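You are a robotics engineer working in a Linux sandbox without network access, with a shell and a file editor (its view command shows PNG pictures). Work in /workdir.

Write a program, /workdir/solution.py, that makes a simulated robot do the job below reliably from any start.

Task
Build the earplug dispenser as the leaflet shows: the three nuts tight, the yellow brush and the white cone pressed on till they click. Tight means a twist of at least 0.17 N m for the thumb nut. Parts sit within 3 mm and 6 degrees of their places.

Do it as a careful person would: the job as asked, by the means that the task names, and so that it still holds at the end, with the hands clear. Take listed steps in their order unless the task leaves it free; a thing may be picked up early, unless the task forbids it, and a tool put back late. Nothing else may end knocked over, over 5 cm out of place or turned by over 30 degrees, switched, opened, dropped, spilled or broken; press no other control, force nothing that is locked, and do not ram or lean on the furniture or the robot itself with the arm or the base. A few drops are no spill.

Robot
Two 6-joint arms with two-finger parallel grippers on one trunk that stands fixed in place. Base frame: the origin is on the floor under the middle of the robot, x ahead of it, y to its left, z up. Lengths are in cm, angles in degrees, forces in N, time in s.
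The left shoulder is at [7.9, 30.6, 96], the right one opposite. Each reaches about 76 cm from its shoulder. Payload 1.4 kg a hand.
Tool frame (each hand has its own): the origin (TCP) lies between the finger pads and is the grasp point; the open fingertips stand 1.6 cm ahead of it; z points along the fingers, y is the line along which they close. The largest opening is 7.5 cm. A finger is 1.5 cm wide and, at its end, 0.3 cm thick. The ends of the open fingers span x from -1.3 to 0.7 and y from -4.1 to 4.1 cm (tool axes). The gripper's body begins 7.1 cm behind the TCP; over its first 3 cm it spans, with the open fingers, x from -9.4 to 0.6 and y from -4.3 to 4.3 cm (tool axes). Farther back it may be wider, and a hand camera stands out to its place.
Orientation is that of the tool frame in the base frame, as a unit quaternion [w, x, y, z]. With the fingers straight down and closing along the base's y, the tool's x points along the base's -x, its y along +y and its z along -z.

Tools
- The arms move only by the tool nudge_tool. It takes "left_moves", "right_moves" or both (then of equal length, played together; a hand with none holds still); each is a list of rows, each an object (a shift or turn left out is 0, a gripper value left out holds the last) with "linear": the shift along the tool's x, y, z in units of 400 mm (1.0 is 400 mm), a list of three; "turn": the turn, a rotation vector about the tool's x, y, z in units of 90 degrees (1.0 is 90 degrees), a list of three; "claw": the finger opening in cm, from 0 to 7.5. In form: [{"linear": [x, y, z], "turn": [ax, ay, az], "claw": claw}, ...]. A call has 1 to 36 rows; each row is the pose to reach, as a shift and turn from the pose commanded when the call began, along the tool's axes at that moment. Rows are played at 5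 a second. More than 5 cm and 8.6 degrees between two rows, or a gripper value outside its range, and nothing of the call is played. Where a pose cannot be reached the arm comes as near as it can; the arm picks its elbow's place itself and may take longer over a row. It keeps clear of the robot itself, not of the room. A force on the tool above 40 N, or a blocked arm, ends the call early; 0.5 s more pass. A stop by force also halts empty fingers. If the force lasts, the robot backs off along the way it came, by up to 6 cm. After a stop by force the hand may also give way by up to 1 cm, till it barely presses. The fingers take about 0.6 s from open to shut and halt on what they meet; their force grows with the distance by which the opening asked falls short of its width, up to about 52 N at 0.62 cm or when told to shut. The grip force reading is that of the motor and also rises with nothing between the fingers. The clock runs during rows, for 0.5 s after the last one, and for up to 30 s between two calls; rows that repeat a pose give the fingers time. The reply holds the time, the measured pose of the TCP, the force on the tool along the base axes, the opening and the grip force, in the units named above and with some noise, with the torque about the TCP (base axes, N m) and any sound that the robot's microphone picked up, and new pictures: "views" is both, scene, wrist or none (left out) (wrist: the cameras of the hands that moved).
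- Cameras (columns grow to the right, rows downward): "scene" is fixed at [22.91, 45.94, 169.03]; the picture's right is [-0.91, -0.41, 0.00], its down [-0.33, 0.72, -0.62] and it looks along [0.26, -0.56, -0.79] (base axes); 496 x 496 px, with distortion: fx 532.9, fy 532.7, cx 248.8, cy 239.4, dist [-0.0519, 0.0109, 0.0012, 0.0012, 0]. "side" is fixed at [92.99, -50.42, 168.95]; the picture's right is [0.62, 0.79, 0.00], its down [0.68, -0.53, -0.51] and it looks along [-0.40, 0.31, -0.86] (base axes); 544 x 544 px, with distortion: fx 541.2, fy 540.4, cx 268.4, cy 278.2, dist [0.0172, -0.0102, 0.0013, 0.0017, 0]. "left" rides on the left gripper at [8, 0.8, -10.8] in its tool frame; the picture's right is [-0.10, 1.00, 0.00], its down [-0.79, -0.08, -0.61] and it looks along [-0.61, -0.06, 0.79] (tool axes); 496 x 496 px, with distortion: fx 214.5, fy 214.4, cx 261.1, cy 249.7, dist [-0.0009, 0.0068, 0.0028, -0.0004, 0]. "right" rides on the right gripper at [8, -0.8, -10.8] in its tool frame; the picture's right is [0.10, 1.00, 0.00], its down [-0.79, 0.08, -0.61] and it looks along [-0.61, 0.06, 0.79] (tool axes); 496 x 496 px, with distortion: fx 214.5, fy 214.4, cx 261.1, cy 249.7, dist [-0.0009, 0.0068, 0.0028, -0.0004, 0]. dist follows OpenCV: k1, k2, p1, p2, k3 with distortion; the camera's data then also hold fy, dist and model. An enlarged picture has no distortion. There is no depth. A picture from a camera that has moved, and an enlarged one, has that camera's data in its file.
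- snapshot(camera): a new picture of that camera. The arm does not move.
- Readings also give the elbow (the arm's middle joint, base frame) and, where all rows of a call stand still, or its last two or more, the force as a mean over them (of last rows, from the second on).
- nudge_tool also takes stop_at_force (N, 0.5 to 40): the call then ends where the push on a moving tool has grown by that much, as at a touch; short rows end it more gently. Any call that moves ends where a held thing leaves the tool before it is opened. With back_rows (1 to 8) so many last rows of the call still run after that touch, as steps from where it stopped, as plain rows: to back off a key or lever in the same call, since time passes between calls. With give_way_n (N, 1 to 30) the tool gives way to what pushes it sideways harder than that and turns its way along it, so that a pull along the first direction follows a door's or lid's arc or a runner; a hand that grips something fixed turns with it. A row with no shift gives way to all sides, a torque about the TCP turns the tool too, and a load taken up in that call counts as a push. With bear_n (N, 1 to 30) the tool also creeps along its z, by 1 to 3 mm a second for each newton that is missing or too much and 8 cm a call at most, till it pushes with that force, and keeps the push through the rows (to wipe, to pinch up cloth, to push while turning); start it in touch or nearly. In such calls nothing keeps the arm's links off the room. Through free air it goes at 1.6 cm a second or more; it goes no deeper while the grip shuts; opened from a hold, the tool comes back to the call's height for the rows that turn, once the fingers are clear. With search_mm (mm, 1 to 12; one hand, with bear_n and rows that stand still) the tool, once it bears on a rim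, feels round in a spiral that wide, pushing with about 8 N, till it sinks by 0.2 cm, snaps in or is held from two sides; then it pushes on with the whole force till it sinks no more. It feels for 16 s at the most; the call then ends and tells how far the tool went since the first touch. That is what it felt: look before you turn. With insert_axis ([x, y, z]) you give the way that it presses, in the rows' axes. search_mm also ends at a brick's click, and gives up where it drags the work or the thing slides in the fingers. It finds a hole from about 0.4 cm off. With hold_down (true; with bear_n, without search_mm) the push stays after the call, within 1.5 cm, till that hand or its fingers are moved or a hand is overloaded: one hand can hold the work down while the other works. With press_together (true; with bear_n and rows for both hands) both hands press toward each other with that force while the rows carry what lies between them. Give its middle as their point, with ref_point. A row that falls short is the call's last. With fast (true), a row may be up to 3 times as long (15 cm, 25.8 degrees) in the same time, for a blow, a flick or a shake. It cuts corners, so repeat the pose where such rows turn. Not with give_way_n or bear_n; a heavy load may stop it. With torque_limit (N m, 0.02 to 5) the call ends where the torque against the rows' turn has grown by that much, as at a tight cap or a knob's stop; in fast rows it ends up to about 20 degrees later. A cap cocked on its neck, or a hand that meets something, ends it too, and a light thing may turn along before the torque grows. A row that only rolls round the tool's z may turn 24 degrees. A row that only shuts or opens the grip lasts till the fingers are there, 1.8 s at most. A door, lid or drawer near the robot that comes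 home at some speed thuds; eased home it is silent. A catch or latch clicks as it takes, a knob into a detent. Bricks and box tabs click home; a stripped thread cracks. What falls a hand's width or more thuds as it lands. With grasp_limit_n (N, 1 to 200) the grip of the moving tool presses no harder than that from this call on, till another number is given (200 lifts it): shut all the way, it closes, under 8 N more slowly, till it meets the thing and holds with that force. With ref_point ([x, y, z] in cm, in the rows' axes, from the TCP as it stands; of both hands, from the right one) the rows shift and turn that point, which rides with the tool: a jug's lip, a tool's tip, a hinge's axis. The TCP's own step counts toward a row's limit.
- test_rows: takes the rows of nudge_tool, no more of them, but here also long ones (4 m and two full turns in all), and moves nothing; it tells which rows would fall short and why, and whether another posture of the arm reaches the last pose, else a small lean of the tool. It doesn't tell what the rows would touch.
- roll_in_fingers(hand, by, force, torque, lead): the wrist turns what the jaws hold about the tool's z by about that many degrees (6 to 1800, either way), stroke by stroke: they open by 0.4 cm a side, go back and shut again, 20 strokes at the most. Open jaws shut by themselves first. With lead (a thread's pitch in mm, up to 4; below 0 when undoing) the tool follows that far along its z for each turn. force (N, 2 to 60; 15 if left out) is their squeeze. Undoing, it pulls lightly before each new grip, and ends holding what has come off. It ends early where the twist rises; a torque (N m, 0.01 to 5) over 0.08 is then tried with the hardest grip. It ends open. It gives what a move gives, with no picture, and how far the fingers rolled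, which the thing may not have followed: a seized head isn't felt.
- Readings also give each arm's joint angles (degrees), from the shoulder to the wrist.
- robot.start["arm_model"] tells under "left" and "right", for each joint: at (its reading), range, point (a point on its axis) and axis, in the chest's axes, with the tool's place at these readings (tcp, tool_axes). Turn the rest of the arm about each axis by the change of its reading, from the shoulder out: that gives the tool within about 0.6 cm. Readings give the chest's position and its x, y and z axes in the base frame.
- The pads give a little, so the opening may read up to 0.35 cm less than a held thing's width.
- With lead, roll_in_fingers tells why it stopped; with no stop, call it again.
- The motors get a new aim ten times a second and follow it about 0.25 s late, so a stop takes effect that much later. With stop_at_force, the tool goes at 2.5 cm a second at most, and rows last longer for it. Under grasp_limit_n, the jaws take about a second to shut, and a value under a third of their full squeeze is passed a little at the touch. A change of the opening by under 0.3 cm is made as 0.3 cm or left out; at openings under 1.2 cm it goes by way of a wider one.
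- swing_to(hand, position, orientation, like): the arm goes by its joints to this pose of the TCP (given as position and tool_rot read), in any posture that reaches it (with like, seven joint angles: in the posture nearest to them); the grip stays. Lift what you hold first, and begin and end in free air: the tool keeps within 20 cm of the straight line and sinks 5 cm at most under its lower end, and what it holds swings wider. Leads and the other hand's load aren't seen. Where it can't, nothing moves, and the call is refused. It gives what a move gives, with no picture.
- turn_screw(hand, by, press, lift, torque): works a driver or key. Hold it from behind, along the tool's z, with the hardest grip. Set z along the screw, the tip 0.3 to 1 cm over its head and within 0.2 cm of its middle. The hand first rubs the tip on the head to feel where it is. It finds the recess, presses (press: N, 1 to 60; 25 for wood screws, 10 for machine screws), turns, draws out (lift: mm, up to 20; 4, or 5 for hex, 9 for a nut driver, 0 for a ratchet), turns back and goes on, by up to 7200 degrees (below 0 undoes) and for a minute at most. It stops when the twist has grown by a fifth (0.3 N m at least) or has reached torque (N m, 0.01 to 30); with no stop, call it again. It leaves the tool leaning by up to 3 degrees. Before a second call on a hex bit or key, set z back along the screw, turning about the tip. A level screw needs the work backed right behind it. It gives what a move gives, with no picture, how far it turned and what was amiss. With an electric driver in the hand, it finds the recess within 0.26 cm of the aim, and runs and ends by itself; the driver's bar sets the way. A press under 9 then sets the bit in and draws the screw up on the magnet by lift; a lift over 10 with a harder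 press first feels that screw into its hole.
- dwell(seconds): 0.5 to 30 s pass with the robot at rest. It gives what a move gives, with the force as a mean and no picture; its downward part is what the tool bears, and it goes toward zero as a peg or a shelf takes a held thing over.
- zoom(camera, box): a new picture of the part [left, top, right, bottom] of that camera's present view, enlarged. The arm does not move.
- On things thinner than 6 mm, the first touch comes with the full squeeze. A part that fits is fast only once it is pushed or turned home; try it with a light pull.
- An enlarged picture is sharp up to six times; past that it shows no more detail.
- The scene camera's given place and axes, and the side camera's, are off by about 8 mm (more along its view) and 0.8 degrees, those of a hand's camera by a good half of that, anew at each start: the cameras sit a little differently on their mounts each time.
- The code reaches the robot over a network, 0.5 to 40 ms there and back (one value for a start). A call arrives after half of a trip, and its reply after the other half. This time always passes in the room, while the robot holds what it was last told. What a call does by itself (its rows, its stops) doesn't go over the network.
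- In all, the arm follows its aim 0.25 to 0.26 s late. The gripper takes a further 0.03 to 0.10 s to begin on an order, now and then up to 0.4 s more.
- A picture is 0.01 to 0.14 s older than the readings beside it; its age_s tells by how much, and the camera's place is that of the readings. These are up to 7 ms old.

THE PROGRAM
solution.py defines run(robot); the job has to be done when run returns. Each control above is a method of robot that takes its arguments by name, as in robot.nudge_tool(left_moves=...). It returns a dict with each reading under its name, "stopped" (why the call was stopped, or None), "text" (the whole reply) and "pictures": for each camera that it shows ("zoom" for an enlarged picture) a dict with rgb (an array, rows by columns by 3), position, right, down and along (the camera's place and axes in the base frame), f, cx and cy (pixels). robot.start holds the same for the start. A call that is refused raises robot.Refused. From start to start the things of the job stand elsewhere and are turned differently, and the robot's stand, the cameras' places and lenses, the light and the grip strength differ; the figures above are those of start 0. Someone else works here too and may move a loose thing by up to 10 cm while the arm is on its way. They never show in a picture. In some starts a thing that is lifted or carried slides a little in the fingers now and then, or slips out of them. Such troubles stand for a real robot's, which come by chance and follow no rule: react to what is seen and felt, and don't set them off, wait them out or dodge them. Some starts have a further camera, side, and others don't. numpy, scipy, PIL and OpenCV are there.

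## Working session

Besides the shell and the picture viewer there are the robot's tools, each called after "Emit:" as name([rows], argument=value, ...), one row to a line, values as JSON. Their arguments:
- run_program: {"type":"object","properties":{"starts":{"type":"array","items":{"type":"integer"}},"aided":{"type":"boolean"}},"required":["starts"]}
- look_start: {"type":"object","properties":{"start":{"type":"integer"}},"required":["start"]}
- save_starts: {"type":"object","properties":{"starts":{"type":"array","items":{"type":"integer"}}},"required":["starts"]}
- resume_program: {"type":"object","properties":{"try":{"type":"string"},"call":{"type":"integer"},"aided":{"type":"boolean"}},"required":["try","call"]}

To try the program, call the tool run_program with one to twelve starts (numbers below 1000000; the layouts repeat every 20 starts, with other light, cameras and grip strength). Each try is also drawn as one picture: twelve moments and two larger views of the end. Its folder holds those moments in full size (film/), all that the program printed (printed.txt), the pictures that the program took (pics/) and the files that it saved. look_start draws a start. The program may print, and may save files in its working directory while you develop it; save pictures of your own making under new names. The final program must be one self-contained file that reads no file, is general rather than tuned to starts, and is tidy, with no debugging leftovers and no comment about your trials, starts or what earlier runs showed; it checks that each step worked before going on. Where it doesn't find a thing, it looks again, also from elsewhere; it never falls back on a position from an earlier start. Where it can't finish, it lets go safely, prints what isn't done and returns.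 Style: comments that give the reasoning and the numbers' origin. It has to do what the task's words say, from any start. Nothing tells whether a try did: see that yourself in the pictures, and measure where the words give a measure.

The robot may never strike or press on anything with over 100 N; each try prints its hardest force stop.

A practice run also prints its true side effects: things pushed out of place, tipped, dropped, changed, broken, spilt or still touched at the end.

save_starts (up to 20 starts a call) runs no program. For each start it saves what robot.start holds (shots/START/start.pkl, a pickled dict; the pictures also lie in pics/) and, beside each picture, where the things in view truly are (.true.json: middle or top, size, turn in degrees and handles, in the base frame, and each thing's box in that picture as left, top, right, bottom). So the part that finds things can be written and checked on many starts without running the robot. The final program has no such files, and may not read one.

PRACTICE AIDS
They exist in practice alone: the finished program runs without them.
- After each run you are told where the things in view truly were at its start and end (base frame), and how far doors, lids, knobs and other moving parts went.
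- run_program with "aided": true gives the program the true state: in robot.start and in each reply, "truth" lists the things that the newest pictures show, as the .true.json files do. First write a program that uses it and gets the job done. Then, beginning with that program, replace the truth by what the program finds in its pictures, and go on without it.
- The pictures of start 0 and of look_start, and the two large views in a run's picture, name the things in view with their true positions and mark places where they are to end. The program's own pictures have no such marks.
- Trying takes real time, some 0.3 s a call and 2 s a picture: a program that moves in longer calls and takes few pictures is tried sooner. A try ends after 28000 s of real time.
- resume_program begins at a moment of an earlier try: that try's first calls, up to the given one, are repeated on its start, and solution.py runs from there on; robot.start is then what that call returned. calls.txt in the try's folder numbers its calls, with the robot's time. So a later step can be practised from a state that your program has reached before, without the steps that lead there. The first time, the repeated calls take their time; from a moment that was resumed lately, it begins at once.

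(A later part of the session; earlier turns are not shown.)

```bash
cd /workdir; wc -l src/*.py dev/*.py
```

```text
   276 src/a_geom.py
   134 src/b_parts.py
   261 src/c_vision.py
   331 src/d_arm.py
   241 src/e_find.py
   105 src/f_room.py
   165 src/g_plan.py
   161 src/h_look.py
   210 src/i_job.py
   200 src/j_build.py
     7 dev/build.py
    36 dev/bundle.py
    46 dev/cal1.py
    17 dev/cal2.py
    19 dev/close1.py
    37 dev/close2.py
    41 dev/common.py
    20 dev/dim3.py
    55 dev/dims.py
     7 dev/ed.py
    74 dev/exp.py
    21 dev/fing1.py
    49 dev/fing2.py
    34 dev/fit1.py
    22 dev/fit2.py
     8 dev/hand1.py
    27 dev/kin0.py
    25 dev/lag1.py
    32 dev/lag2.py
    38 dev/load.py
    20 dev/m_close.py
    23 dev/m_exp2.py
    10 dev/m_hand.py
    25 dev/m_nut1.py
    20 dev/m_nut2.py
    36 dev/m_nut3.py
    22 dev/m_press.py
    24 dev/m_small.py
    10 dev/m_small2.py
    27 dev/m_survey.py
    11 dev/m_try1.py
     7 dev/m_try2.py
     7 dev/main.py
    11 dev/mklay.py
     6 dev/note.py
    24 dev/rec.py
     4 dev/s_.py
    24 dev/show.py
    13 dev/small1.py
    16 dev/small2.py
    12 dev/small3.py
    12 dev/small4.py
    12 dev/sv.py
    30 dev/sv2.py
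    35 dev/sv3.py
     8 dev/t_board.py
    18 dev/t_h2.py
    28 dev/t_hunt.py
    36 dev/t_loc.py
    28 dev/t_plan.py
    25 dev/util.py
    18 dev/wr1.py
  3301 total
```

```bash
cd /workdir; cat src/a_geom.py src/b_parts.py
```

```text
from functools import cached_property, lru_cache
from itertools import product

import cv2
import numpy as np
from scipy.ndimage import maximum_filter
from scipy.spatial import ConvexHull
from scipy.spatial.transform import Rotation

cv2.setNumThreads(1)
norm, inv = np.linalg.norm, np.linalg.inv
UP = np.array([0.0, 0.0, 1.0])


# ---------------------------------------------------------------- poses (4 x 4, cm)

def rot(vector):
    """Rotation matrix of a rotation vector in degrees."""
    return cv2.Rodrigues(np.radians(np.asarray(vector, float)))[0]


def rotvec(R):
    """Rotation vector, in degrees, of a rotation matrix."""
    return Rotation.from_matrix(R).as_rotvec(degrees=True)


def pose(p=(0, 0, 0), R=None):
    T = np.eye(4)
    T[:3, 3] = p
    if R is not None:
        T[:3, :3] = R
    return T


def apply(T, points):
    return np.asarray(points, float) @ T[:3, :3].T + T[:3, 3]


def moved(T, shift=(0, 0, 0), turn=(0, 0, 0)):
    """T shifted, and turned about its own origin, along the outer axes."""
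    return pose(T[:3, 3] + shift, rot(turn) @ T[:3, :3])


def difference(A, B):
    """The shift and turn for which moved(B, ...) gives A."""
    return np.r_[A[:3, 3] - B[:3, 3], rotvec(A[:3, :3] @ B[:3, :3].T)]


def unit(v):
    v = np.asarray(v, float)
    return v / np.maximum(norm(v, axis=-1, keepdims=True), 1e-12)


def angle(a, b):
    return np.degrees(np.arccos(np.clip(unit(a) @ unit(b), -1, 1)))


def swing(a, b):
    """The shortest rotation that takes direction a to direction b."""
    axis = np.cross(a, b)
    if norm(axis) < 1e-9:
        axis = np.cross(a, (0.6, 0.8, 0.0))
    return rot(unit(axis) * angle(a, b))


def heading(degrees):
    return np.array([np.cos(np.radians(degrees)), np.sin(np.radians(degrees)), 0.0])


def poses(places, rotations):
    """Many poses at once."""
    T = np.zeros(np.broadcast_shapes(np.shape(places)[:-1], np.shape(rotations)[:-2]) + (4, 4))
    T[..., :3, :3], T[..., :3, 3], T[..., 3, 3] = rotations, places, 1
    return T


def spaced(points, count):
    """So many of the points, as far apart as they come."""
    chosen, gap = [0], np.inf
    while len(chosen) < count:
        gap = np.minimum(gap, norm(points - points[chosen[-1]], axis=1))
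        chosen.append(gap.argmax())
    return points[chosen]


# ---------------------------------------------------------------- solids
# A solid lists points along its edges: place, tangent and the outward normals of the two
# faces that meet there. Seen from an eye, an edge shows where exactly one of its faces is
# turned to the eye (an outline), or both are and they meet sharply (a crease).

CREASE_COS = np.cos(np.radians(38))


def showing_edges(table, eye):
    points, first, second = table[:, 0], table[:, 2], table[:, 3]
    sight = eye - points
    a, b = (sight * first).sum(1) > 0, (sight * second).sum(1) > 0
    return table[(a != b) | (a & b & ((first * second).sum(1) < CREASE_COS))]


class Lathe:
    """A turned solid about an upright axis. Its profile of (radius, height) runs up the outside."""

    def __init__(self, profile, at=(0, 0), step=0.15):
        self.a = np.array(profile, float)
        self.b = np.roll(self.a, -1, 0)
        self.at, self.step = np.array([at[0], at[1], 0.0]), step
        run = unit(self.b - self.a)
        self.normals = np.c_[run[:, 1], -run[:, 0]]
        rings = []
        for (r, z), after, before in zip(self.a, self.normals, np.roll(self.normals, 1, 0)):
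            if r > 0:
                t = np.linspace(0, 2 * np.pi, max(16, int(2 * np.pi * r / step)), endpoint=False)
                out = np.c_[np.cos(t), np.sin(t), 0 * t]
                rings.append(np.stack([self.at + out * r + UP * z, np.cross(UP, out),
                                       out * before[0] + UP * before[1], out * after[0] + UP * after[1]], 1))
        self.table = np.concatenate(rings)
        faces = (self.a[:, 0] > 0) | (self.b[:, 0] > 0)
        self.a, self.b, self.normals = self.a[faces], self.b[faces], self.normals[faces]

    def edges(self, eye):
        found = [showing_edges(self.table, eye)]
        x, y, height = eye - self.at
        for a, b, (nr, nz) in zip(self.a, self.b, self.normals):
            if abs(nr) < 0.05 or norm(b - a) < self.step:
                continue
            # The flank's outline lies where its normal stands square to the line of sight.
            c = (nr * a[0] - nz * (height - a[1])) / (nr * max(np.hypot(x, y), 1e-6))
            if abs(c) < 1:
                count = int(norm(b - a) / self.step)
                rz = a + (b - a) * ((np.arange(count) + 0.5) / count)[:, None]
                for side in (-1, 1):
                    out = heading(np.degrees(np.arctan2(y, x) + side * np.arccos(c)))
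                    rows = np.empty((count, 4, 3))
                    rows[:, 0] = self.at + rz[:, :1] * out + rz[:, 1:] * UP
                    rows[:, 1] = UP * nr - out * nz
                    rows[:, 2:] = out * nr + UP * nz
                    found.append(rows)
        return np.concatenate(found)

    def hides(self, points, eye):
        p, d = points - self.at, eye - points
        pp, pd, dd = [(u[:, :2] * v[:, :2]).sum(1)[:, None] for u, v in ((p, p), (p, d), (d, d))]
        z, dz = p[:, 2:], d[:, 2:] + 1e-12
        flat = np.abs(self.normals[:, 0]) < 1e-6
        a, b = self.a[flat], self.b[flat]
        t = (a[:, 1] - z) / dz
        rr = pp + 2 * t * pd + t * t * dd
        hit = ((t > 0) & (t < 1) & ((rr - a[:, 0] ** 2) * (rr - b[:, 0] ** 2) < 0)).any(1)
        a, b = self.a[~flat], self.b[~flat]
        slope = (b[:, 0] - a[:, 0]) / (b[:, 1] - a[:, 1])
        r, dr = a[:, 0] + slope * (z - a[:, 1]), slope * dz
        qa, qb, qc = dd - dr * dr + 1e-12, pd - r * dr, pp - r * r
        square = qb * qb - qa * qc
        for side in (-1, 1):
            t = (side * np.sqrt(np.abs(square)) - qb) / qa
            level = z + t * dz
            hit |= ((square > 0) & (t > 0) & (t < 1) & ((level - a[:, 1]) * (level - b[:, 1]) < 0)).any(1)
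        return hit

    def distance(self, points):
        """Distance from the surface, below zero inside."""
        p = points - self.at
        rz = np.c_[np.hypot(p[:, 0], p[:, 1]), p[:, 2]][:, None]
        run = self.b - self.a
        t = np.clip(((rz - self.a) * run).sum(2) / (run * run).sum(1), 0, 1)
        gap = norm(rz - self.a - t[..., None] * run, axis=2).min(1)
        s = (rz[..., 1] - self.a[:, 1]) / (run[:, 1] + 1e-12)
        crossings = ((s >= 0) & (s < 1) & (self.a[:, 0] + s * run[:, 0] > rz[..., 0])).sum(1)
        return np.where(crossings % 2, -gap, gap)


class Hull:
    """The convex hull of some corners, with upright through holes (x, y, radius)."""

    def __init__(self, corners, holes=(), step=0.3):
        corners = np.asarray(corners, float)
        hull = ConvexHull(corners)
        self.planes = np.unique(hull.equations.round(6), axis=0)
        self.holes = holes
        rows = []
        for i, (face, neighbours) in enumerate(zip(hull.simplices, hull.neighbors)):
            for k, j in enumerate(neighbours):
                first, second = hull.equations[i, :3], hull.equations[j, :3]
                if j > i and first @ second < 0.9999:
                    a, b = corners[np.sort(np.delete(face, k))]
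                    count = int(norm(b - a) / step) + 1
                    rows += [(a + (b - a) * (n + 0.5) / count, unit(b - a), first, second) for n in range(count)]
        for x, y, r in holes:
            for out in map(heading, np.arange(0, 360, 15 if r < 0.6 else 10)):
                for z, face in ((corners[:, 2].min(), -UP), (corners[:, 2].max(), UP)):
                    rows.append(((x, y, z) + out * r, (-out[1], out[0], 0), -out, face))
        self.table = np.array(rows)

    def edges(self, eye):
        return showing_edges(self.table, eye)

    def hides(self, points, eye):
        d = eye - points
        rate = d @ self.planes[:, :3].T + 1e-12
        t = -(points @ self.planes[:, :3].T + self.planes[:, 3]) / rate
        enter = np.where(rate < 0, t, 0).max(1).clip(0, None)
        leave = np.where(rate > 0, t, 1).min(1).clip(None, 1)
        hit = enter < leave
        for x, y, r in self.holes:
            ends = [norm(points[:, :2] + s[:, None] * d[:, :2] - (x, y), axis=1) for s in (enter, leave)]
            hit &= np.maximum(*ends) > r
        return hit

    def distance(self, points):
        """A lower bound of the distance from the surface, below zero inside."""
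        gap = (points @ self.planes[:, :3].T + self.planes[:, 3]).max(1)
        for x, y, r in self.holes:
            gap = np.maximum(gap, r - norm(points[:, :2] - (x, y), axis=1))
        return gap


def box(x, y, z, step=0.3):
    return Hull([(a, b, c) for a in x for b in y for c in z], step=step)


def slab(discs, z, holes=(), facets=16):
    """A plate whose outline is stretched round some discs (x, y, radius)."""
    outline = [(x, y, 0) + r * heading(a) for x, y, r in discs for a in np.arange(facets) * 360 / facets]
    return Hull([p + UP * level for p in outline for level in z], holes)


def pipe(inner, outer, z, at=(0, 0), step=0.15):
    return Lathe([(inner, z[0]), (outer, z[0]), (outer, z[1]), (inner, z[1])], at, step)


class Shape:
    """Some solids in one frame."""

    def __init__(self, *solids, clear=False):
        self.solids, self.clear = solids, clear
        self.points = np.concatenate([s.table[:, 0] for s in solids])
        self.balls = []
        for s in solids:
            middle = (s.table[:, 0].min(0) + s.table[:, 0].max(0)) / 2
            self.balls.append((middle, norm(s.table[:, 0] - middle, axis=1).max() + 0.3))

    def edges(self, eye):
        return np.concatenate([s.edges(eye) for s in self.solids])

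    def hides(self, points, eye):
        hidden = np.zeros(len(points), bool)
        sight = unit(points - eye)
        for solid, (middle, radius) in zip(self.solids, self.balls):
            to = middle - eye
            near = ~hidden & (to @ to - (sight @ to) ** 2 < radius ** 2)
            if near.any():
                hidden[near] = solid.hides(points[near], eye)
        return hidden

    def distance(self, points, cap=3.0):
        gap = np.full(len(points), cap)
        for solid, (middle, radius) in zip(self.solids, self.balls):
            near = norm(points - middle, axis=1) < radius + cap
            if near.any():
                gap[near] = np.minimum(gap[near], solid.distance(points[near]))
        return gap


class Body:
    """A shape at a pose."""

    def __init__(self, name, shape, T):
        self.name, self.shape, self.T = name, shape, T

    def hides(self, points, eye):
        back = inv(self.T)
        return self.shape.hides(apply(back, points), apply(back, eye))

    def distance(self, points):
        return self.shape.distance(apply(inv(self.T), points))


# ---------------------------------------------------------------- the kit
# Sizes (cm) were fitted to enlarged pictures. The world frame has its origin on the board's
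# top, under the axle of the finished dispenser; x points to the leaflet and z up. A part's own
# frame has its origin under its axis, and stands as the part does in the dispenser.

TABLE = -1.1
BOARD_X, BOARD_Y = (-19.48, 10.42), (-37.95, 37.95)
BASE_X, BASE_Y = (-9.9, 8.5), (-8.97, 8.97)
RODS = [(6.6, 0.0), (-2.2, 6.2), (-2.2, -6.2)]
BASE_TOP, ROD_TOP = 0.8, 11.08
NUT_SEAT, THREAD, PITCH = 9.3, 0.62, 0.1  # a nut slides freely till it is that high above its seat
OUTLET, SLOT, BRUSH_HOLE = (-2.7, 0.0), (-8.1, 5.5), (1.29, -2.37)
PLATE = [(x, y, 1.3) for x, y in RODS] + [(-2.6, 0, 2.16)]
ROD_HOLES = [(x, y, 0.355) for x, y in RODS]

BOARD = Shape(box(BOARD_X, BOARD_Y, (-0.82, 0), 0.8))
BASE = Shape(slab([(x, y, 1.57) for x in (-8.33, 6.93) for y in (-7.4, 7.4)], (0, BASE_TOP)),
             *[Lathe([(0, BASE_TOP), (0.28, BASE_TOP), (0.28, ROD_TOP - 0.1), (0.18, ROD_TOP), (0, ROD_TOP)], at)
               for at in RODS],
             pipe(2.15, 2.45, (BASE_TOP, 1.1), OUTLET, 0.3),
             box((-8.65, -7.55), (2.2, 8.8), (BASE_TOP, 1.8)))
HOLDERS = Shape(box((-16.7, -15.3), (2.2, 8.8), (0, 0.9)))
PEGS = Shape(pipe(0, 1.0, (0, 0.8), (-7, 32.5)), pipe(0, 0.52, (0.8, 1.25), (-7, 32.5)), pipe(0.5, 1.09, (0, 0.8), (-16, -5)),
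             *[pipe(0, 0.26, (0, 1.0), at) for y in (0, 1, 2) for at in ((-10.5, -13.5 - 5 * y), (-15.5, 23 + 5.5 * y))])


def bush(bore, outer, height):
    """A sleeve with a chamfer at both ends of its bore."""
    return Shape(Lathe([(bore, 0.1), (bore + 0.1, 0), (outer, 0), (outer, height), (bore + 0.1, height), (bore, height - 0.1)],
                       step=0.1))


class Kind:
    """A sort of part.

    colour: bounds on brightness, redness and yellowness (see tints).
    rests: the tilts at which it can lie on level ground.
    grip: the width between the jaws, how far their middle is from the axis, and the heights to take it at.
    places: where it belongs in the dispenser.
    entry: how high above that place it meets what guides it.
    guide: the sort of part that guides it, if not the base.
    fall: how far it may be left to slide down that guide.
    spins: after how many degrees about its axis it looks the same (0: it is round).
    keyed: whether that turn matters in the dispenser.
    flips: whether it is the same upside down.
    weight, squeeze: in N."""

    def __init__(self, name, shape, colour, rests, grip, places, entry, guide=None, fall=0.0,
                 spins=0, keyed=False, flips=False, weight=0.1, squeeze=200):
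        self.name, self.shape, self.colour, self.rests = name, shape, np.float32(colour), rests
        self.width, self.offset, self.heights = grip
        self.places, self.entry, self.guide, self.fall = places, entry, guide, fall
        self.spins, self.keyed, self.flips, self.weight, self.squeeze = spins, keyed, flips, weight, squeeze
        self.height = shape.points[:, 2].max()
        self.middle = UP * self.height / 2
        self.radius = norm(shape.points[:, :2], axis=1).max()
        self.size = norm(shape.points - self.middle, axis=1).max()
        self.corners = spaced(shape.points[ConvexHull(shape.points).vertices], 32)


def on_rods(height):
    return [(x, y, height) for x, y in RODS]


ANY, DARK, PALE = [(-9, 9)] * 3, [(-9, -0.7), (-0.35, 0.1), (-0.6, -0.1)], [(-0.7, 0.9), (-0.3, 0), (-0.55, -0.15)]
YELLOW, ORANGE = [(-1.6, 0.9), (-0.25, 0.25), (0.2, 9)], [(-1.6, 0.3), (0.3, 9), (0.1, 9)]
TEAL = [(-1.3, 0.3), (-9, -0.6), (-0.7, 0)]

CUP = Kind("cup", Shape(Lathe([(0, 0), (2.01, 0), (2.4, 2.58), (2.25, 2.58), (1.89, 0.23), (0, 0.23)], step=0.2)),
           ORANGE, (0, 82, 180), (4.8, 0, [2.2]), [(*OUTLET, BASE_TOP)], 0.3, squeeze=15)
LONG = Kind("long sleeve", bush(0.355, 0.8, 4.5), ANY, (0, 90), (1.6, 0, [3.6, 2.9, 2.25, 4.2]),
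            on_rods(BASE_TOP), ROD_TOP - BASE_TOP, fall=2.5, flips=True, weight=0.2)
AXLE = Kind("axle plate", Shape(slab(PLATE, (0, 0.5), ROD_HOLES + [(*OUTLET, 1.0)], 24),
                                Lathe([(0, 0.5), (0.59, 0.5), (0.59, 3.77), (0.46, 3.9), (0, 3.9)])),
            PALE, (0,), (1.2, 0, [2.9]), [(0, 0, 5.3)], ROD_TOP - 5.3, fall=0.5, spins=360, keyed=True, weight=0.7)
SHORT = Kind("short sleeve", bush(0.355, 0.8, 3.0), DARK, (0, 90), (1.6, 0, [2.2, 1.5, 2.75]),
             on_rods(5.8), ROD_TOP - 5.8, fall=1.5, flips=True)
RING = Kind("glide ring", bush(0.66, 1.3, 0.6), DARK, (0,), (2.6, 0, [0.45, 0.7]), [(0, 0, 5.8)], 3.4, AXLE,
            fall=1.5, flips=True)
WHEEL = Kind("wheel", Shape(slab([(0, 0, 5.15)], (0, 2.2), [(*2.7 * heading(a)[:2], 0.84) for a in (0, 90, 180, 270)], 40),
                            Lathe([(0, 2.2), (1.095, 2.2), (1.095, 4.66), (0.95, 4.8), (0, 4.8)])),
             ORANGE, (0,), (2.2, 0, [3.8]), [(0, 0, 6.4)], 2.8, AXLE, fall=0.5, spins=90, keyed=True, weight=1.0)
COLLAR = Kind("collar plate",
              Shape(slab(PLATE, (0, 0.5), ROD_HOLES + [(0, 0, 1.21), (1.29, 2.37, 0.84), (*BRUSH_HOLE, 0.45)], 24),
                    Lathe([(4.08, 0.5), (4.39, 0.5), (4.39, 1.7), (4.2, 1.7), (4.08, 1.58)], step=0.3)),
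              TEAL, (0,), (0.42, 4.18, [1.6, 1.25]), [(0, 0, 8.8)], 2.3, fall=0.5, spins=360, keyed=True, weight=0.7)
NUT = Kind("thumb nut", Shape(Lathe([(0.325, 0.08), (0.41, 0), (0.74, 0), (0.74, 0.55), (1.2, 0.55), (1.2, 1.57), (0.325, 1.57)],
                                     step=0.1)),
           YELLOW, (0, 50, 90, 180), (2.4, 0, [1.3, 1.15, 1.6]), on_rods(NUT_SEAT + THREAD), ROD_TOP - NUT_SEAT - THREAD,
           weight=0.3)
RIBS = [r * heading(a + d) + UP * z for a in range(0, 360, 60) for d in (-6.3, 6.3)
        for r, z in ((1.5, 0.98), (1.59, 1.8), (0.45, 3.38))]
CONE = Kind("cone", Shape(Lathe([(0, 1.0), (1.12, 1.0), (1.12, 0.1), (1.22, 0), (1.5, 0), (1.5, 0.98), (1.15, 1.8), (0, 1.8)],
                                step=0.1), Hull(RIBS, step=0.15)),
            PALE, (0, 90, 122), (3.1, 0, [1.1, 0.8]), [(0, 0, 10.2)], 1.0, WHEEL, spins=60)
BRUSH = Kind("brush", Shape(Lathe([(0, 0), (0.31, 0), (0.39, 0.08), (0.39, 0.6), (0.65, 0.6), (0.65, 2.33), (0.58, 2.4), (0, 2.4)],
                                  step=0.1)),
             YELLOW, (0, 90, 180), (1.3, 0, [1.8, 1.4, 2.2]), [(*BRUSH_HOLE, 8.7)], 0.6, COLLAR)
CARD = Kind("card", Shape(box((-0.15, 0.15), (-2.8, 2.8), (0, 4.2), 0.15)), ANY, (0, 90), (0.3, 0, [3.3]),
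            [(*SLOT, BASE_TOP)], 1.0, fall=0.3, spins=180, keyed=True)
TUBE = Kind("tube", Shape(pipe(3.73, 4.0, (0, 8), step=0.25), clear=True), ANY, (0, 90), (0.5, 3.75, [7.4, 7.7]),
            [(0, 0, 9.3)], 1.2, COLLAR, flips=True, weight=0.6)
LID = Kind("lid", Shape(Lathe([(0, 0), (3.48, 0), (3.65, 0.8), (4.2, 0.8), (4.2, 1.13), (4, 1.25), (1.1, 1.41), (1.1, 2.83),
                               (0.94, 3), (0, 3)], step=0.2)),
           TEAL, (0, 150), (2.2, 0, [2.5, 2.2]), [(0, 0, 16.5)], 0.8, TUBE, weight=0.4)
KINDS = [CUP, LONG, AXLE, SHORT, RING, WHEEL, COLLAR, NUT, BRUSH, CONE, CARD, TUBE, LID]

# The big parts have their own places on the board. They help to tell the board from afar.
LAID = {AXLE: (0, 19, 0), COLLAR: (0, -18.5, 0), WHEEL: (4, 32, 0), CUP: (-14.5, 15, 0), CARD: (-16, 5.5, 0),
        RING: (-7, 32.5, 0.8)}
COLOURS = {"board": (215, 165, 100), "base": (95, 85, 85), "axle plate": (250, 235, 215), "wheel": (215, 100, 25),
           "collar plate": (35, 130, 120), "cup": (200, 100, 35)}


class Part(Body):
    def __init__(self, kind, T):
        super().__init__(kind.name, kind.shape, T)
        self.kind = kind

    @property
    def middle(self):
        return apply(self.T, self.kind.middle)


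def within(points, xs, ys, margin=0.0):
    x, y = points[..., 0], points[..., 1]
    return (x > xs[0] - margin) & (x < xs[1] + margin) & (y > ys[0] - margin) & (y < ys[1] + margin)


def ground(points):
    """The height of the table, the board or the base under these points."""
    return np.where(within(points, BASE_X, BASE_Y), BASE_TOP, np.where(within(points, BOARD_X, BOARD_Y), 0, TABLE))
```

```bash
cd /workdir; cat src/c_vision.py
```

```text
# ---------------------------------------------------------------- pictures and edge fitting

def camera_pose(picture):
    u, _, v = np.linalg.svd(np.c_[picture["right"], picture["down"], picture["along"]])
    return pose(picture["position"], u @ v)


class Camera:
    """Where a camera stood, and what of the robot was in its way. All pictures from there share it."""

    def __init__(self, T, blockers=()):
        self.T, self.blockers = T, list(blockers)


class View:
    """An enlarged picture, which has no distortion."""

    def __init__(self, picture, camera):
        self.camera = camera
        self.f, self.centre = picture["f"], np.array([picture["cx"], picture["cy"]]) - 0.5
        self.rgb = np.ascontiguousarray(picture["rgb"])
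        self.size = np.array(self.rgb.shape[1::-1])
        # The root evens out the contrast of edges between dark and between bright things.
        self.tone = cv2.GaussianBlur(16 * np.sqrt(self.rgb.astype(np.float32) + 12), (0, 0), 0.8)
        self.grain = np.median(norm(self.tone[::4, 2:] - self.tone[::4, :-2], axis=2)) / 2
        self.responses = {}

    def project(self, points):
        local = apply(inv(self.camera.T), points)
        depth = np.maximum(local[..., 2], 1e-3)
        return self.centre + self.f * local[..., :2] / depth[..., None], depth

    def inside(self, pixels, border=3):
        return ((pixels >= border) & (pixels < self.size - 1 - border)).all(-1)

    def ray(self, pixel):
        return self.camera.T[:3, :3] @ unit(np.r_[(pixel - self.centre) / self.f, 1])

    @cached_property
    def sharp_edges(self):
        """For eight directions, from 0 to 255: how clearly an edge runs across it at each second pixel.

        Shadows and gleams have strong but soft edges, so a slope only counts as far as it tops those beside it."""
        maps, (y, x) = [], np.mgrid[-4:5, -4:5]
        for c, s, _ in map(heading, np.arange(8) * 22.5):
            across, along = c * x + s * y, c * y - s * x
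            kernel = across * np.exp(-across ** 2 / 0.9 - along ** 2 / 9)
            slope = cv2.filter2D(self.tone, -1, kernel / (kernel * across).sum())
            slope = np.sqrt(cv2.transform(slope * slope, np.ones((1, 3))))
            kernel = np.exp(-2 * (np.abs(across) - 3) ** 2 - 2 * along ** 2)
            ridge = slope - cv2.filter2D(slope, -1, kernel / kernel.sum())
            maps.append(pooled((255 * (ridge - 0.2 - 0.6 * self.grain).clip(0) / (slope + 2)).astype(np.uint8), 2))
        maps = np.array(maps)
        return maps * (maps > 0.6 * maps.max(0))

    def response(self, shrink):
        """The sharp edges, smaller by an even factor and a little blurred."""
        if shrink not in self.responses:
            self.responses[shrink] = np.array([cv2.GaussianBlur(pooled(layer, shrink // 2), (3, 3), 0.6) for layer in self.sharp_edges])
        return self.responses[shrink]


def pooled(image, size):
    """The greatest value in each square of that size."""
    return cv2.dilate(image, np.ones((size, size)), anchor=(0, 0))[::size, ::size]


def stitched(tiles):
    """One view made of overlapping tiles from one camera."""
    f = tiles[0].f
    centre = np.max([tile.centre * f / tile.f for tile in tiles], 0) - 3
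    size = tuple(np.max([centre + (tile.size - tile.centre) * f / tile.f for tile in tiles], 0).astype(int) - 3)
    total = 0
    for tile in tiles:
        ramp = np.minimum(np.arange(tile.size[0]), np.arange(tile.size[0])[::-1]).clip(0.1, 60)
        weighted = (np.dstack([tile.rgb, np.ones(tile.size)]) * np.outer(ramp, ramp)[..., None]).astype(np.float32)
        total = total + cv2.warpAffine(weighted, np.c_[np.eye(2) * f / tile.f, centre - tile.centre * f / tile.f], size)
    rgb = np.round(total[..., :3] / (total[..., 3:] + 1e-9)).astype(np.uint8)
    return View({"rgb": rgb, "f": f, "cx": centre[0] + 0.5, "cy": centre[1] + 0.5}, tiles[0].camera)


def sample(image, pixels):
    pixels = pixels.astype(np.float32)
    return cv2.remap(image, pixels[..., 0], pixels[..., 1], cv2.INTER_LINEAR, borderMode=cv2.BORDER_REPLICATE)


def seen_edges(eye, body, others=()):
    """Points and tangents, in the body's own frame, of those edges that show from the eye."""
    local_eye = apply(inv(body.T), eye)
    rows = body.shape.edges(local_eye)
    lifted = rows[:, 0] + 0.02 * unit(rows[:, 2] + rows[:, 3])
    if not body.shape.clear:
        keep = ~body.shape.hides(lifted, local_eye)
        rows, lifted = rows[keep], lifted[keep]
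    lifted = apply(body.T, lifted)
    lifted += 0.12 * unit(eye - lifted)
    for other in others:
        if other is not body and not other.shape.clear and len(rows):
            keep = ~other.hides(lifted, eye)
            rows, lifted = rows[keep], lifted[keep]
    return rows[:, :2]


def drawn(view, T, edges):
    """The edges of a body at T in a view: points, pixels, normals in the picture, depths."""
    points = apply(T, edges[:, 0])
    pixels, depth = view.project(points)
    run = unit(view.project(points + 0.01 * edges[:, 1] @ T[:3, :3].T)[0] - pixels)
    keep = view.inside(pixels) & (depth > 1)
    return points[keep], pixels[keep], np.c_[-run[keep, 1], run[keep, 0]], depth[keep]


def edge_offsets(view, pixels, normals, reach):
    """How far along each normal the likeliest sharp edge lies, and how clear it is (0: there is none)."""
    steps = np.arange(-reach - 4, reach + 5)
    line = pixels[:, None] + steps[:, None] * normals[:, None]
    side = 1.5 * np.c_[normals[:, 1], -normals[:, 0]][:, None]
    left, middle, right = [sample(view.tone, line + k * side) for k in (-1, 0, 1)]
    profile = (left + middle + right) / 3
    slope = norm(profile[:, 2:] - profile[:, :-2], axis=2) / 2
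    along, steps = norm(right - left, axis=2)[:, 4:-4] / 3, steps[4:-4]
    a, b, c = slope[:, 2:-4], slope[:, 3:-3], slope[:, 4:-2]
    ridge = b - np.maximum(0.4 + 1.2 * view.grain, np.minimum(slope[:, :-6], slope[:, 6:]))
    clear = np.where((b >= a) & (b > c) & (b > 1.5 * along), ridge.clip(0) / (b + 3), 0)
    offset = steps + 0.5 * (a - c) / np.minimum(a - 2 * b + c, -1e-6)
    best = (clear * np.exp(-(steps / reach) ** 2)).argmax(1)
    rows = np.arange(len(best))
    return np.where(clear[rows, best] > 0, offset[rows, best], 0), clear[rows, best]


def direction_bins(normals):
    return np.round(np.arctan2(normals[:, 1], normals[:, 0]) * 8 / np.pi).astype(int) % 8


def pixel_rates(view, points, pixels, normals, depth):
    """How many pixels an edge moves along its normal for each cm that its point moves."""
    inward = -(normals * (pixels - view.centre)).sum(1)
    return (np.c_[normals * view.f, inward] / depth[:, None]) @ view.camera.T[:3, :3].T


def doubt(shift, turn):
    """The covariance of a pose that may be off by so many cm and degrees."""
    return np.diag(np.r_[np.broadcast_to(shift, 3), np.broadcast_to(turn, 3)] ** 2.0)


def unspun(spread, part):
    """A covariance without the turn about a round part's own axis, which no picture shows."""
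    if part.kind.spins:
        return spread
    axis = np.r_[0, 0, 0, part.T[:3, 2]]
    return inv(inv(spread) + 100 * np.outer(axis, axis))


class Free:
    """Bodies or cameras that a fit may move as one, with the covariance of their pose."""

    def __init__(self, members, spread, about=None):
        self.members = members
        self.start = self.T = members[0].T if about is None else about
        self.prior, self.spread, self.stiffness = spread, spread, inv(spread)

    def move(self, step):
        new = moved(self.T, step[:3], step[3:])
        for member in self.members:
            member.T = new @ inv(self.T) @ member.T
        self.T = new

    @property
    def surprise(self):
        """How many standard deviations it has moved."""
        step = difference(self.T, self.start)
        return np.sqrt(step @ self.stiffness @ step)

    def rates(self, view, body, points, pixels_per_cm):
        """How far edges of a body move in a view for each cm and degree that this free moves."""
        sign = (body in self.members) - (view.camera in self.members)
        return sign * np.c_[pixels_per_cm, np.radians(np.cross(points - self.T[:3, 3], pixels_per_cm))]


def outlines(pairs, others):
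    """For each camera and body among pairs of a view and a body: the edges that show."""
    return {(camera, body): seen_edges(camera.T[:3, 3], body, others + camera.blockers)
            for camera, body in {(view.camera, body) for view, body in pairs}}


def balance(bins):
    """Weights that keep the few edge points that run one way from being outvoted by the many that run another."""
    return 1 / np.sqrt(np.bincount(bins)[bins] + 10)


def search(pairs, free, others, seed, count=1500):
    """Move the free to the best of many poses drawn from its covariance, ever closer round the good ones."""
    rng, edges, tracks = np.random.default_rng(seed), outlines(pairs, others), []
    for view, body in pairs:
        rows = edges[view.camera, body]
        points, pixels, normals, depth = drawn(view, body.T, rows[::len(rows) // 150 + 1])
        flow = [free.rates(view, body, points, pixel_rates(view, points, pixels, 0 * pixels + way, depth))
                for way in np.eye(2)]
        tracks.append((view, pixels, np.stack(flow, 1), direction_bins(normals)))
    flows = np.concatenate([flow for _, _, flow, _ in tracks]).reshape(-1, 6)
    metric = 2 * flows.T @ flows / max(len(flows), 1)
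    best = np.zeros((1, 6))
    first = 16 if np.trace(metric @ free.prior) > 30 ** 2 else 8
    for shrink, reach in ((first, np.inf), (8, first), (4, 6), (4, 4), (2, 2.5), (2, 1.5)):
        # Each round moves the edges by about its reach in pixels, however far that takes the pose.
        spread = inv(free.stiffness / 1.3 + metric / reach ** 2)
        steps = best[np.arange(count) % len(best)]
        steps[len(best):] += rng.normal(size=(count - len(best), 6)) @ np.linalg.cholesky(spread).T
        scores = np.zeros(count)
        for view, pixels, flow, bins in tracks:
            maps = np.pad(view.response(shrink), ((0, 0), (1, 1), (1, 1)))
            u, v = ((pixels[..., None] + flow @ steps.T + 0.5) / shrink + 1).astype(int).transpose(1, 0, 2)
            scores += balance(bins) @ maps[bins[:, None], v.clip(0, maps.shape[1] - 1), u.clip(0, maps.shape[2] - 1)]
        best = steps[np.argsort(-scores * (1 - 0.003 * (steps @ free.stiffness * steps).sum(1)))[:20]]
    free.move(best[0])


def fit(pairs, free, others, reaches=(8, 5, 3, 2, 2)):
    """Move the free till the bodies' edges lie on the views' edges (robust Gauss-Newton).

    Gives the share of the edge points that found an edge."""
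    for turn, reach in enumerate(reaches):
        if turn in (0, len(reaches) - 2):
            edges = outlines(pairs, others)
        rows = [np.zeros((0, 10))]
        for view, body in pairs:
            points, pixels, normals, depth = drawn(view, body.T, edges[view.camera, body])
            if len(points):
                # An edge is known to about 0.4 px, a shape to about 0.1 mm.
                rows.append(np.c_[free.rates(view, body, points, pixel_rates(view, points, pixels, normals, depth)),
                                  np.transpose(edge_offsets(view, pixels, normals, reach)),
                                  np.hypot(0.4, 0.01 * view.f / depth), balance(direction_bins(normals))])
        J, (offset, clear, noise, votes) = np.concatenate(rows)[:, :6], np.concatenate(rows)[:, 6:].T
        pull, step = free.stiffness @ difference(free.start, free.T), np.zeros(6)
        for width in (1.0, 0.5, 0.35, 0.35):
            # Neighbouring points err alike, so only one in four counts.
            w = clear / noise ** 2 / 4 / (1 + ((offset - J @ step) / max(width * reach, 1.0)) ** 2) ** 2
            free.spread = inv(J.T @ (J * w[:, None]) + free.stiffness)
            step = free.spread @ (J.T @ (w * offset) + pull)
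        free.move(step)
    return votes @ (np.minimum(clear / 0.4, 1) * np.exp(-((offset - J @ step) / (3 * noise)) ** 2)) / (votes.sum() + 3)


def locate(pairs, free, others, enough=1.0, tries=5):
    """Fit the free from where it is and from the results of searches, till that share of the edge points has found an edge.

    Leaves it at the best pose and gives its share."""
    results = []
    for seed in range(tries, -1, -1):
        free.move(difference(free.start, free.T))
        if seed:
            search(pairs, free, others, seed)
        share = fit(pairs, free, others)
        results.append((share - 0.002 * free.surprise ** 2, share, free.T, free.spread))
        if share >= enough:
            break
    _, share, T, free.spread = max(results, key=lambda result: result[0])
    free.move(difference(T, free.T))
    return share
```

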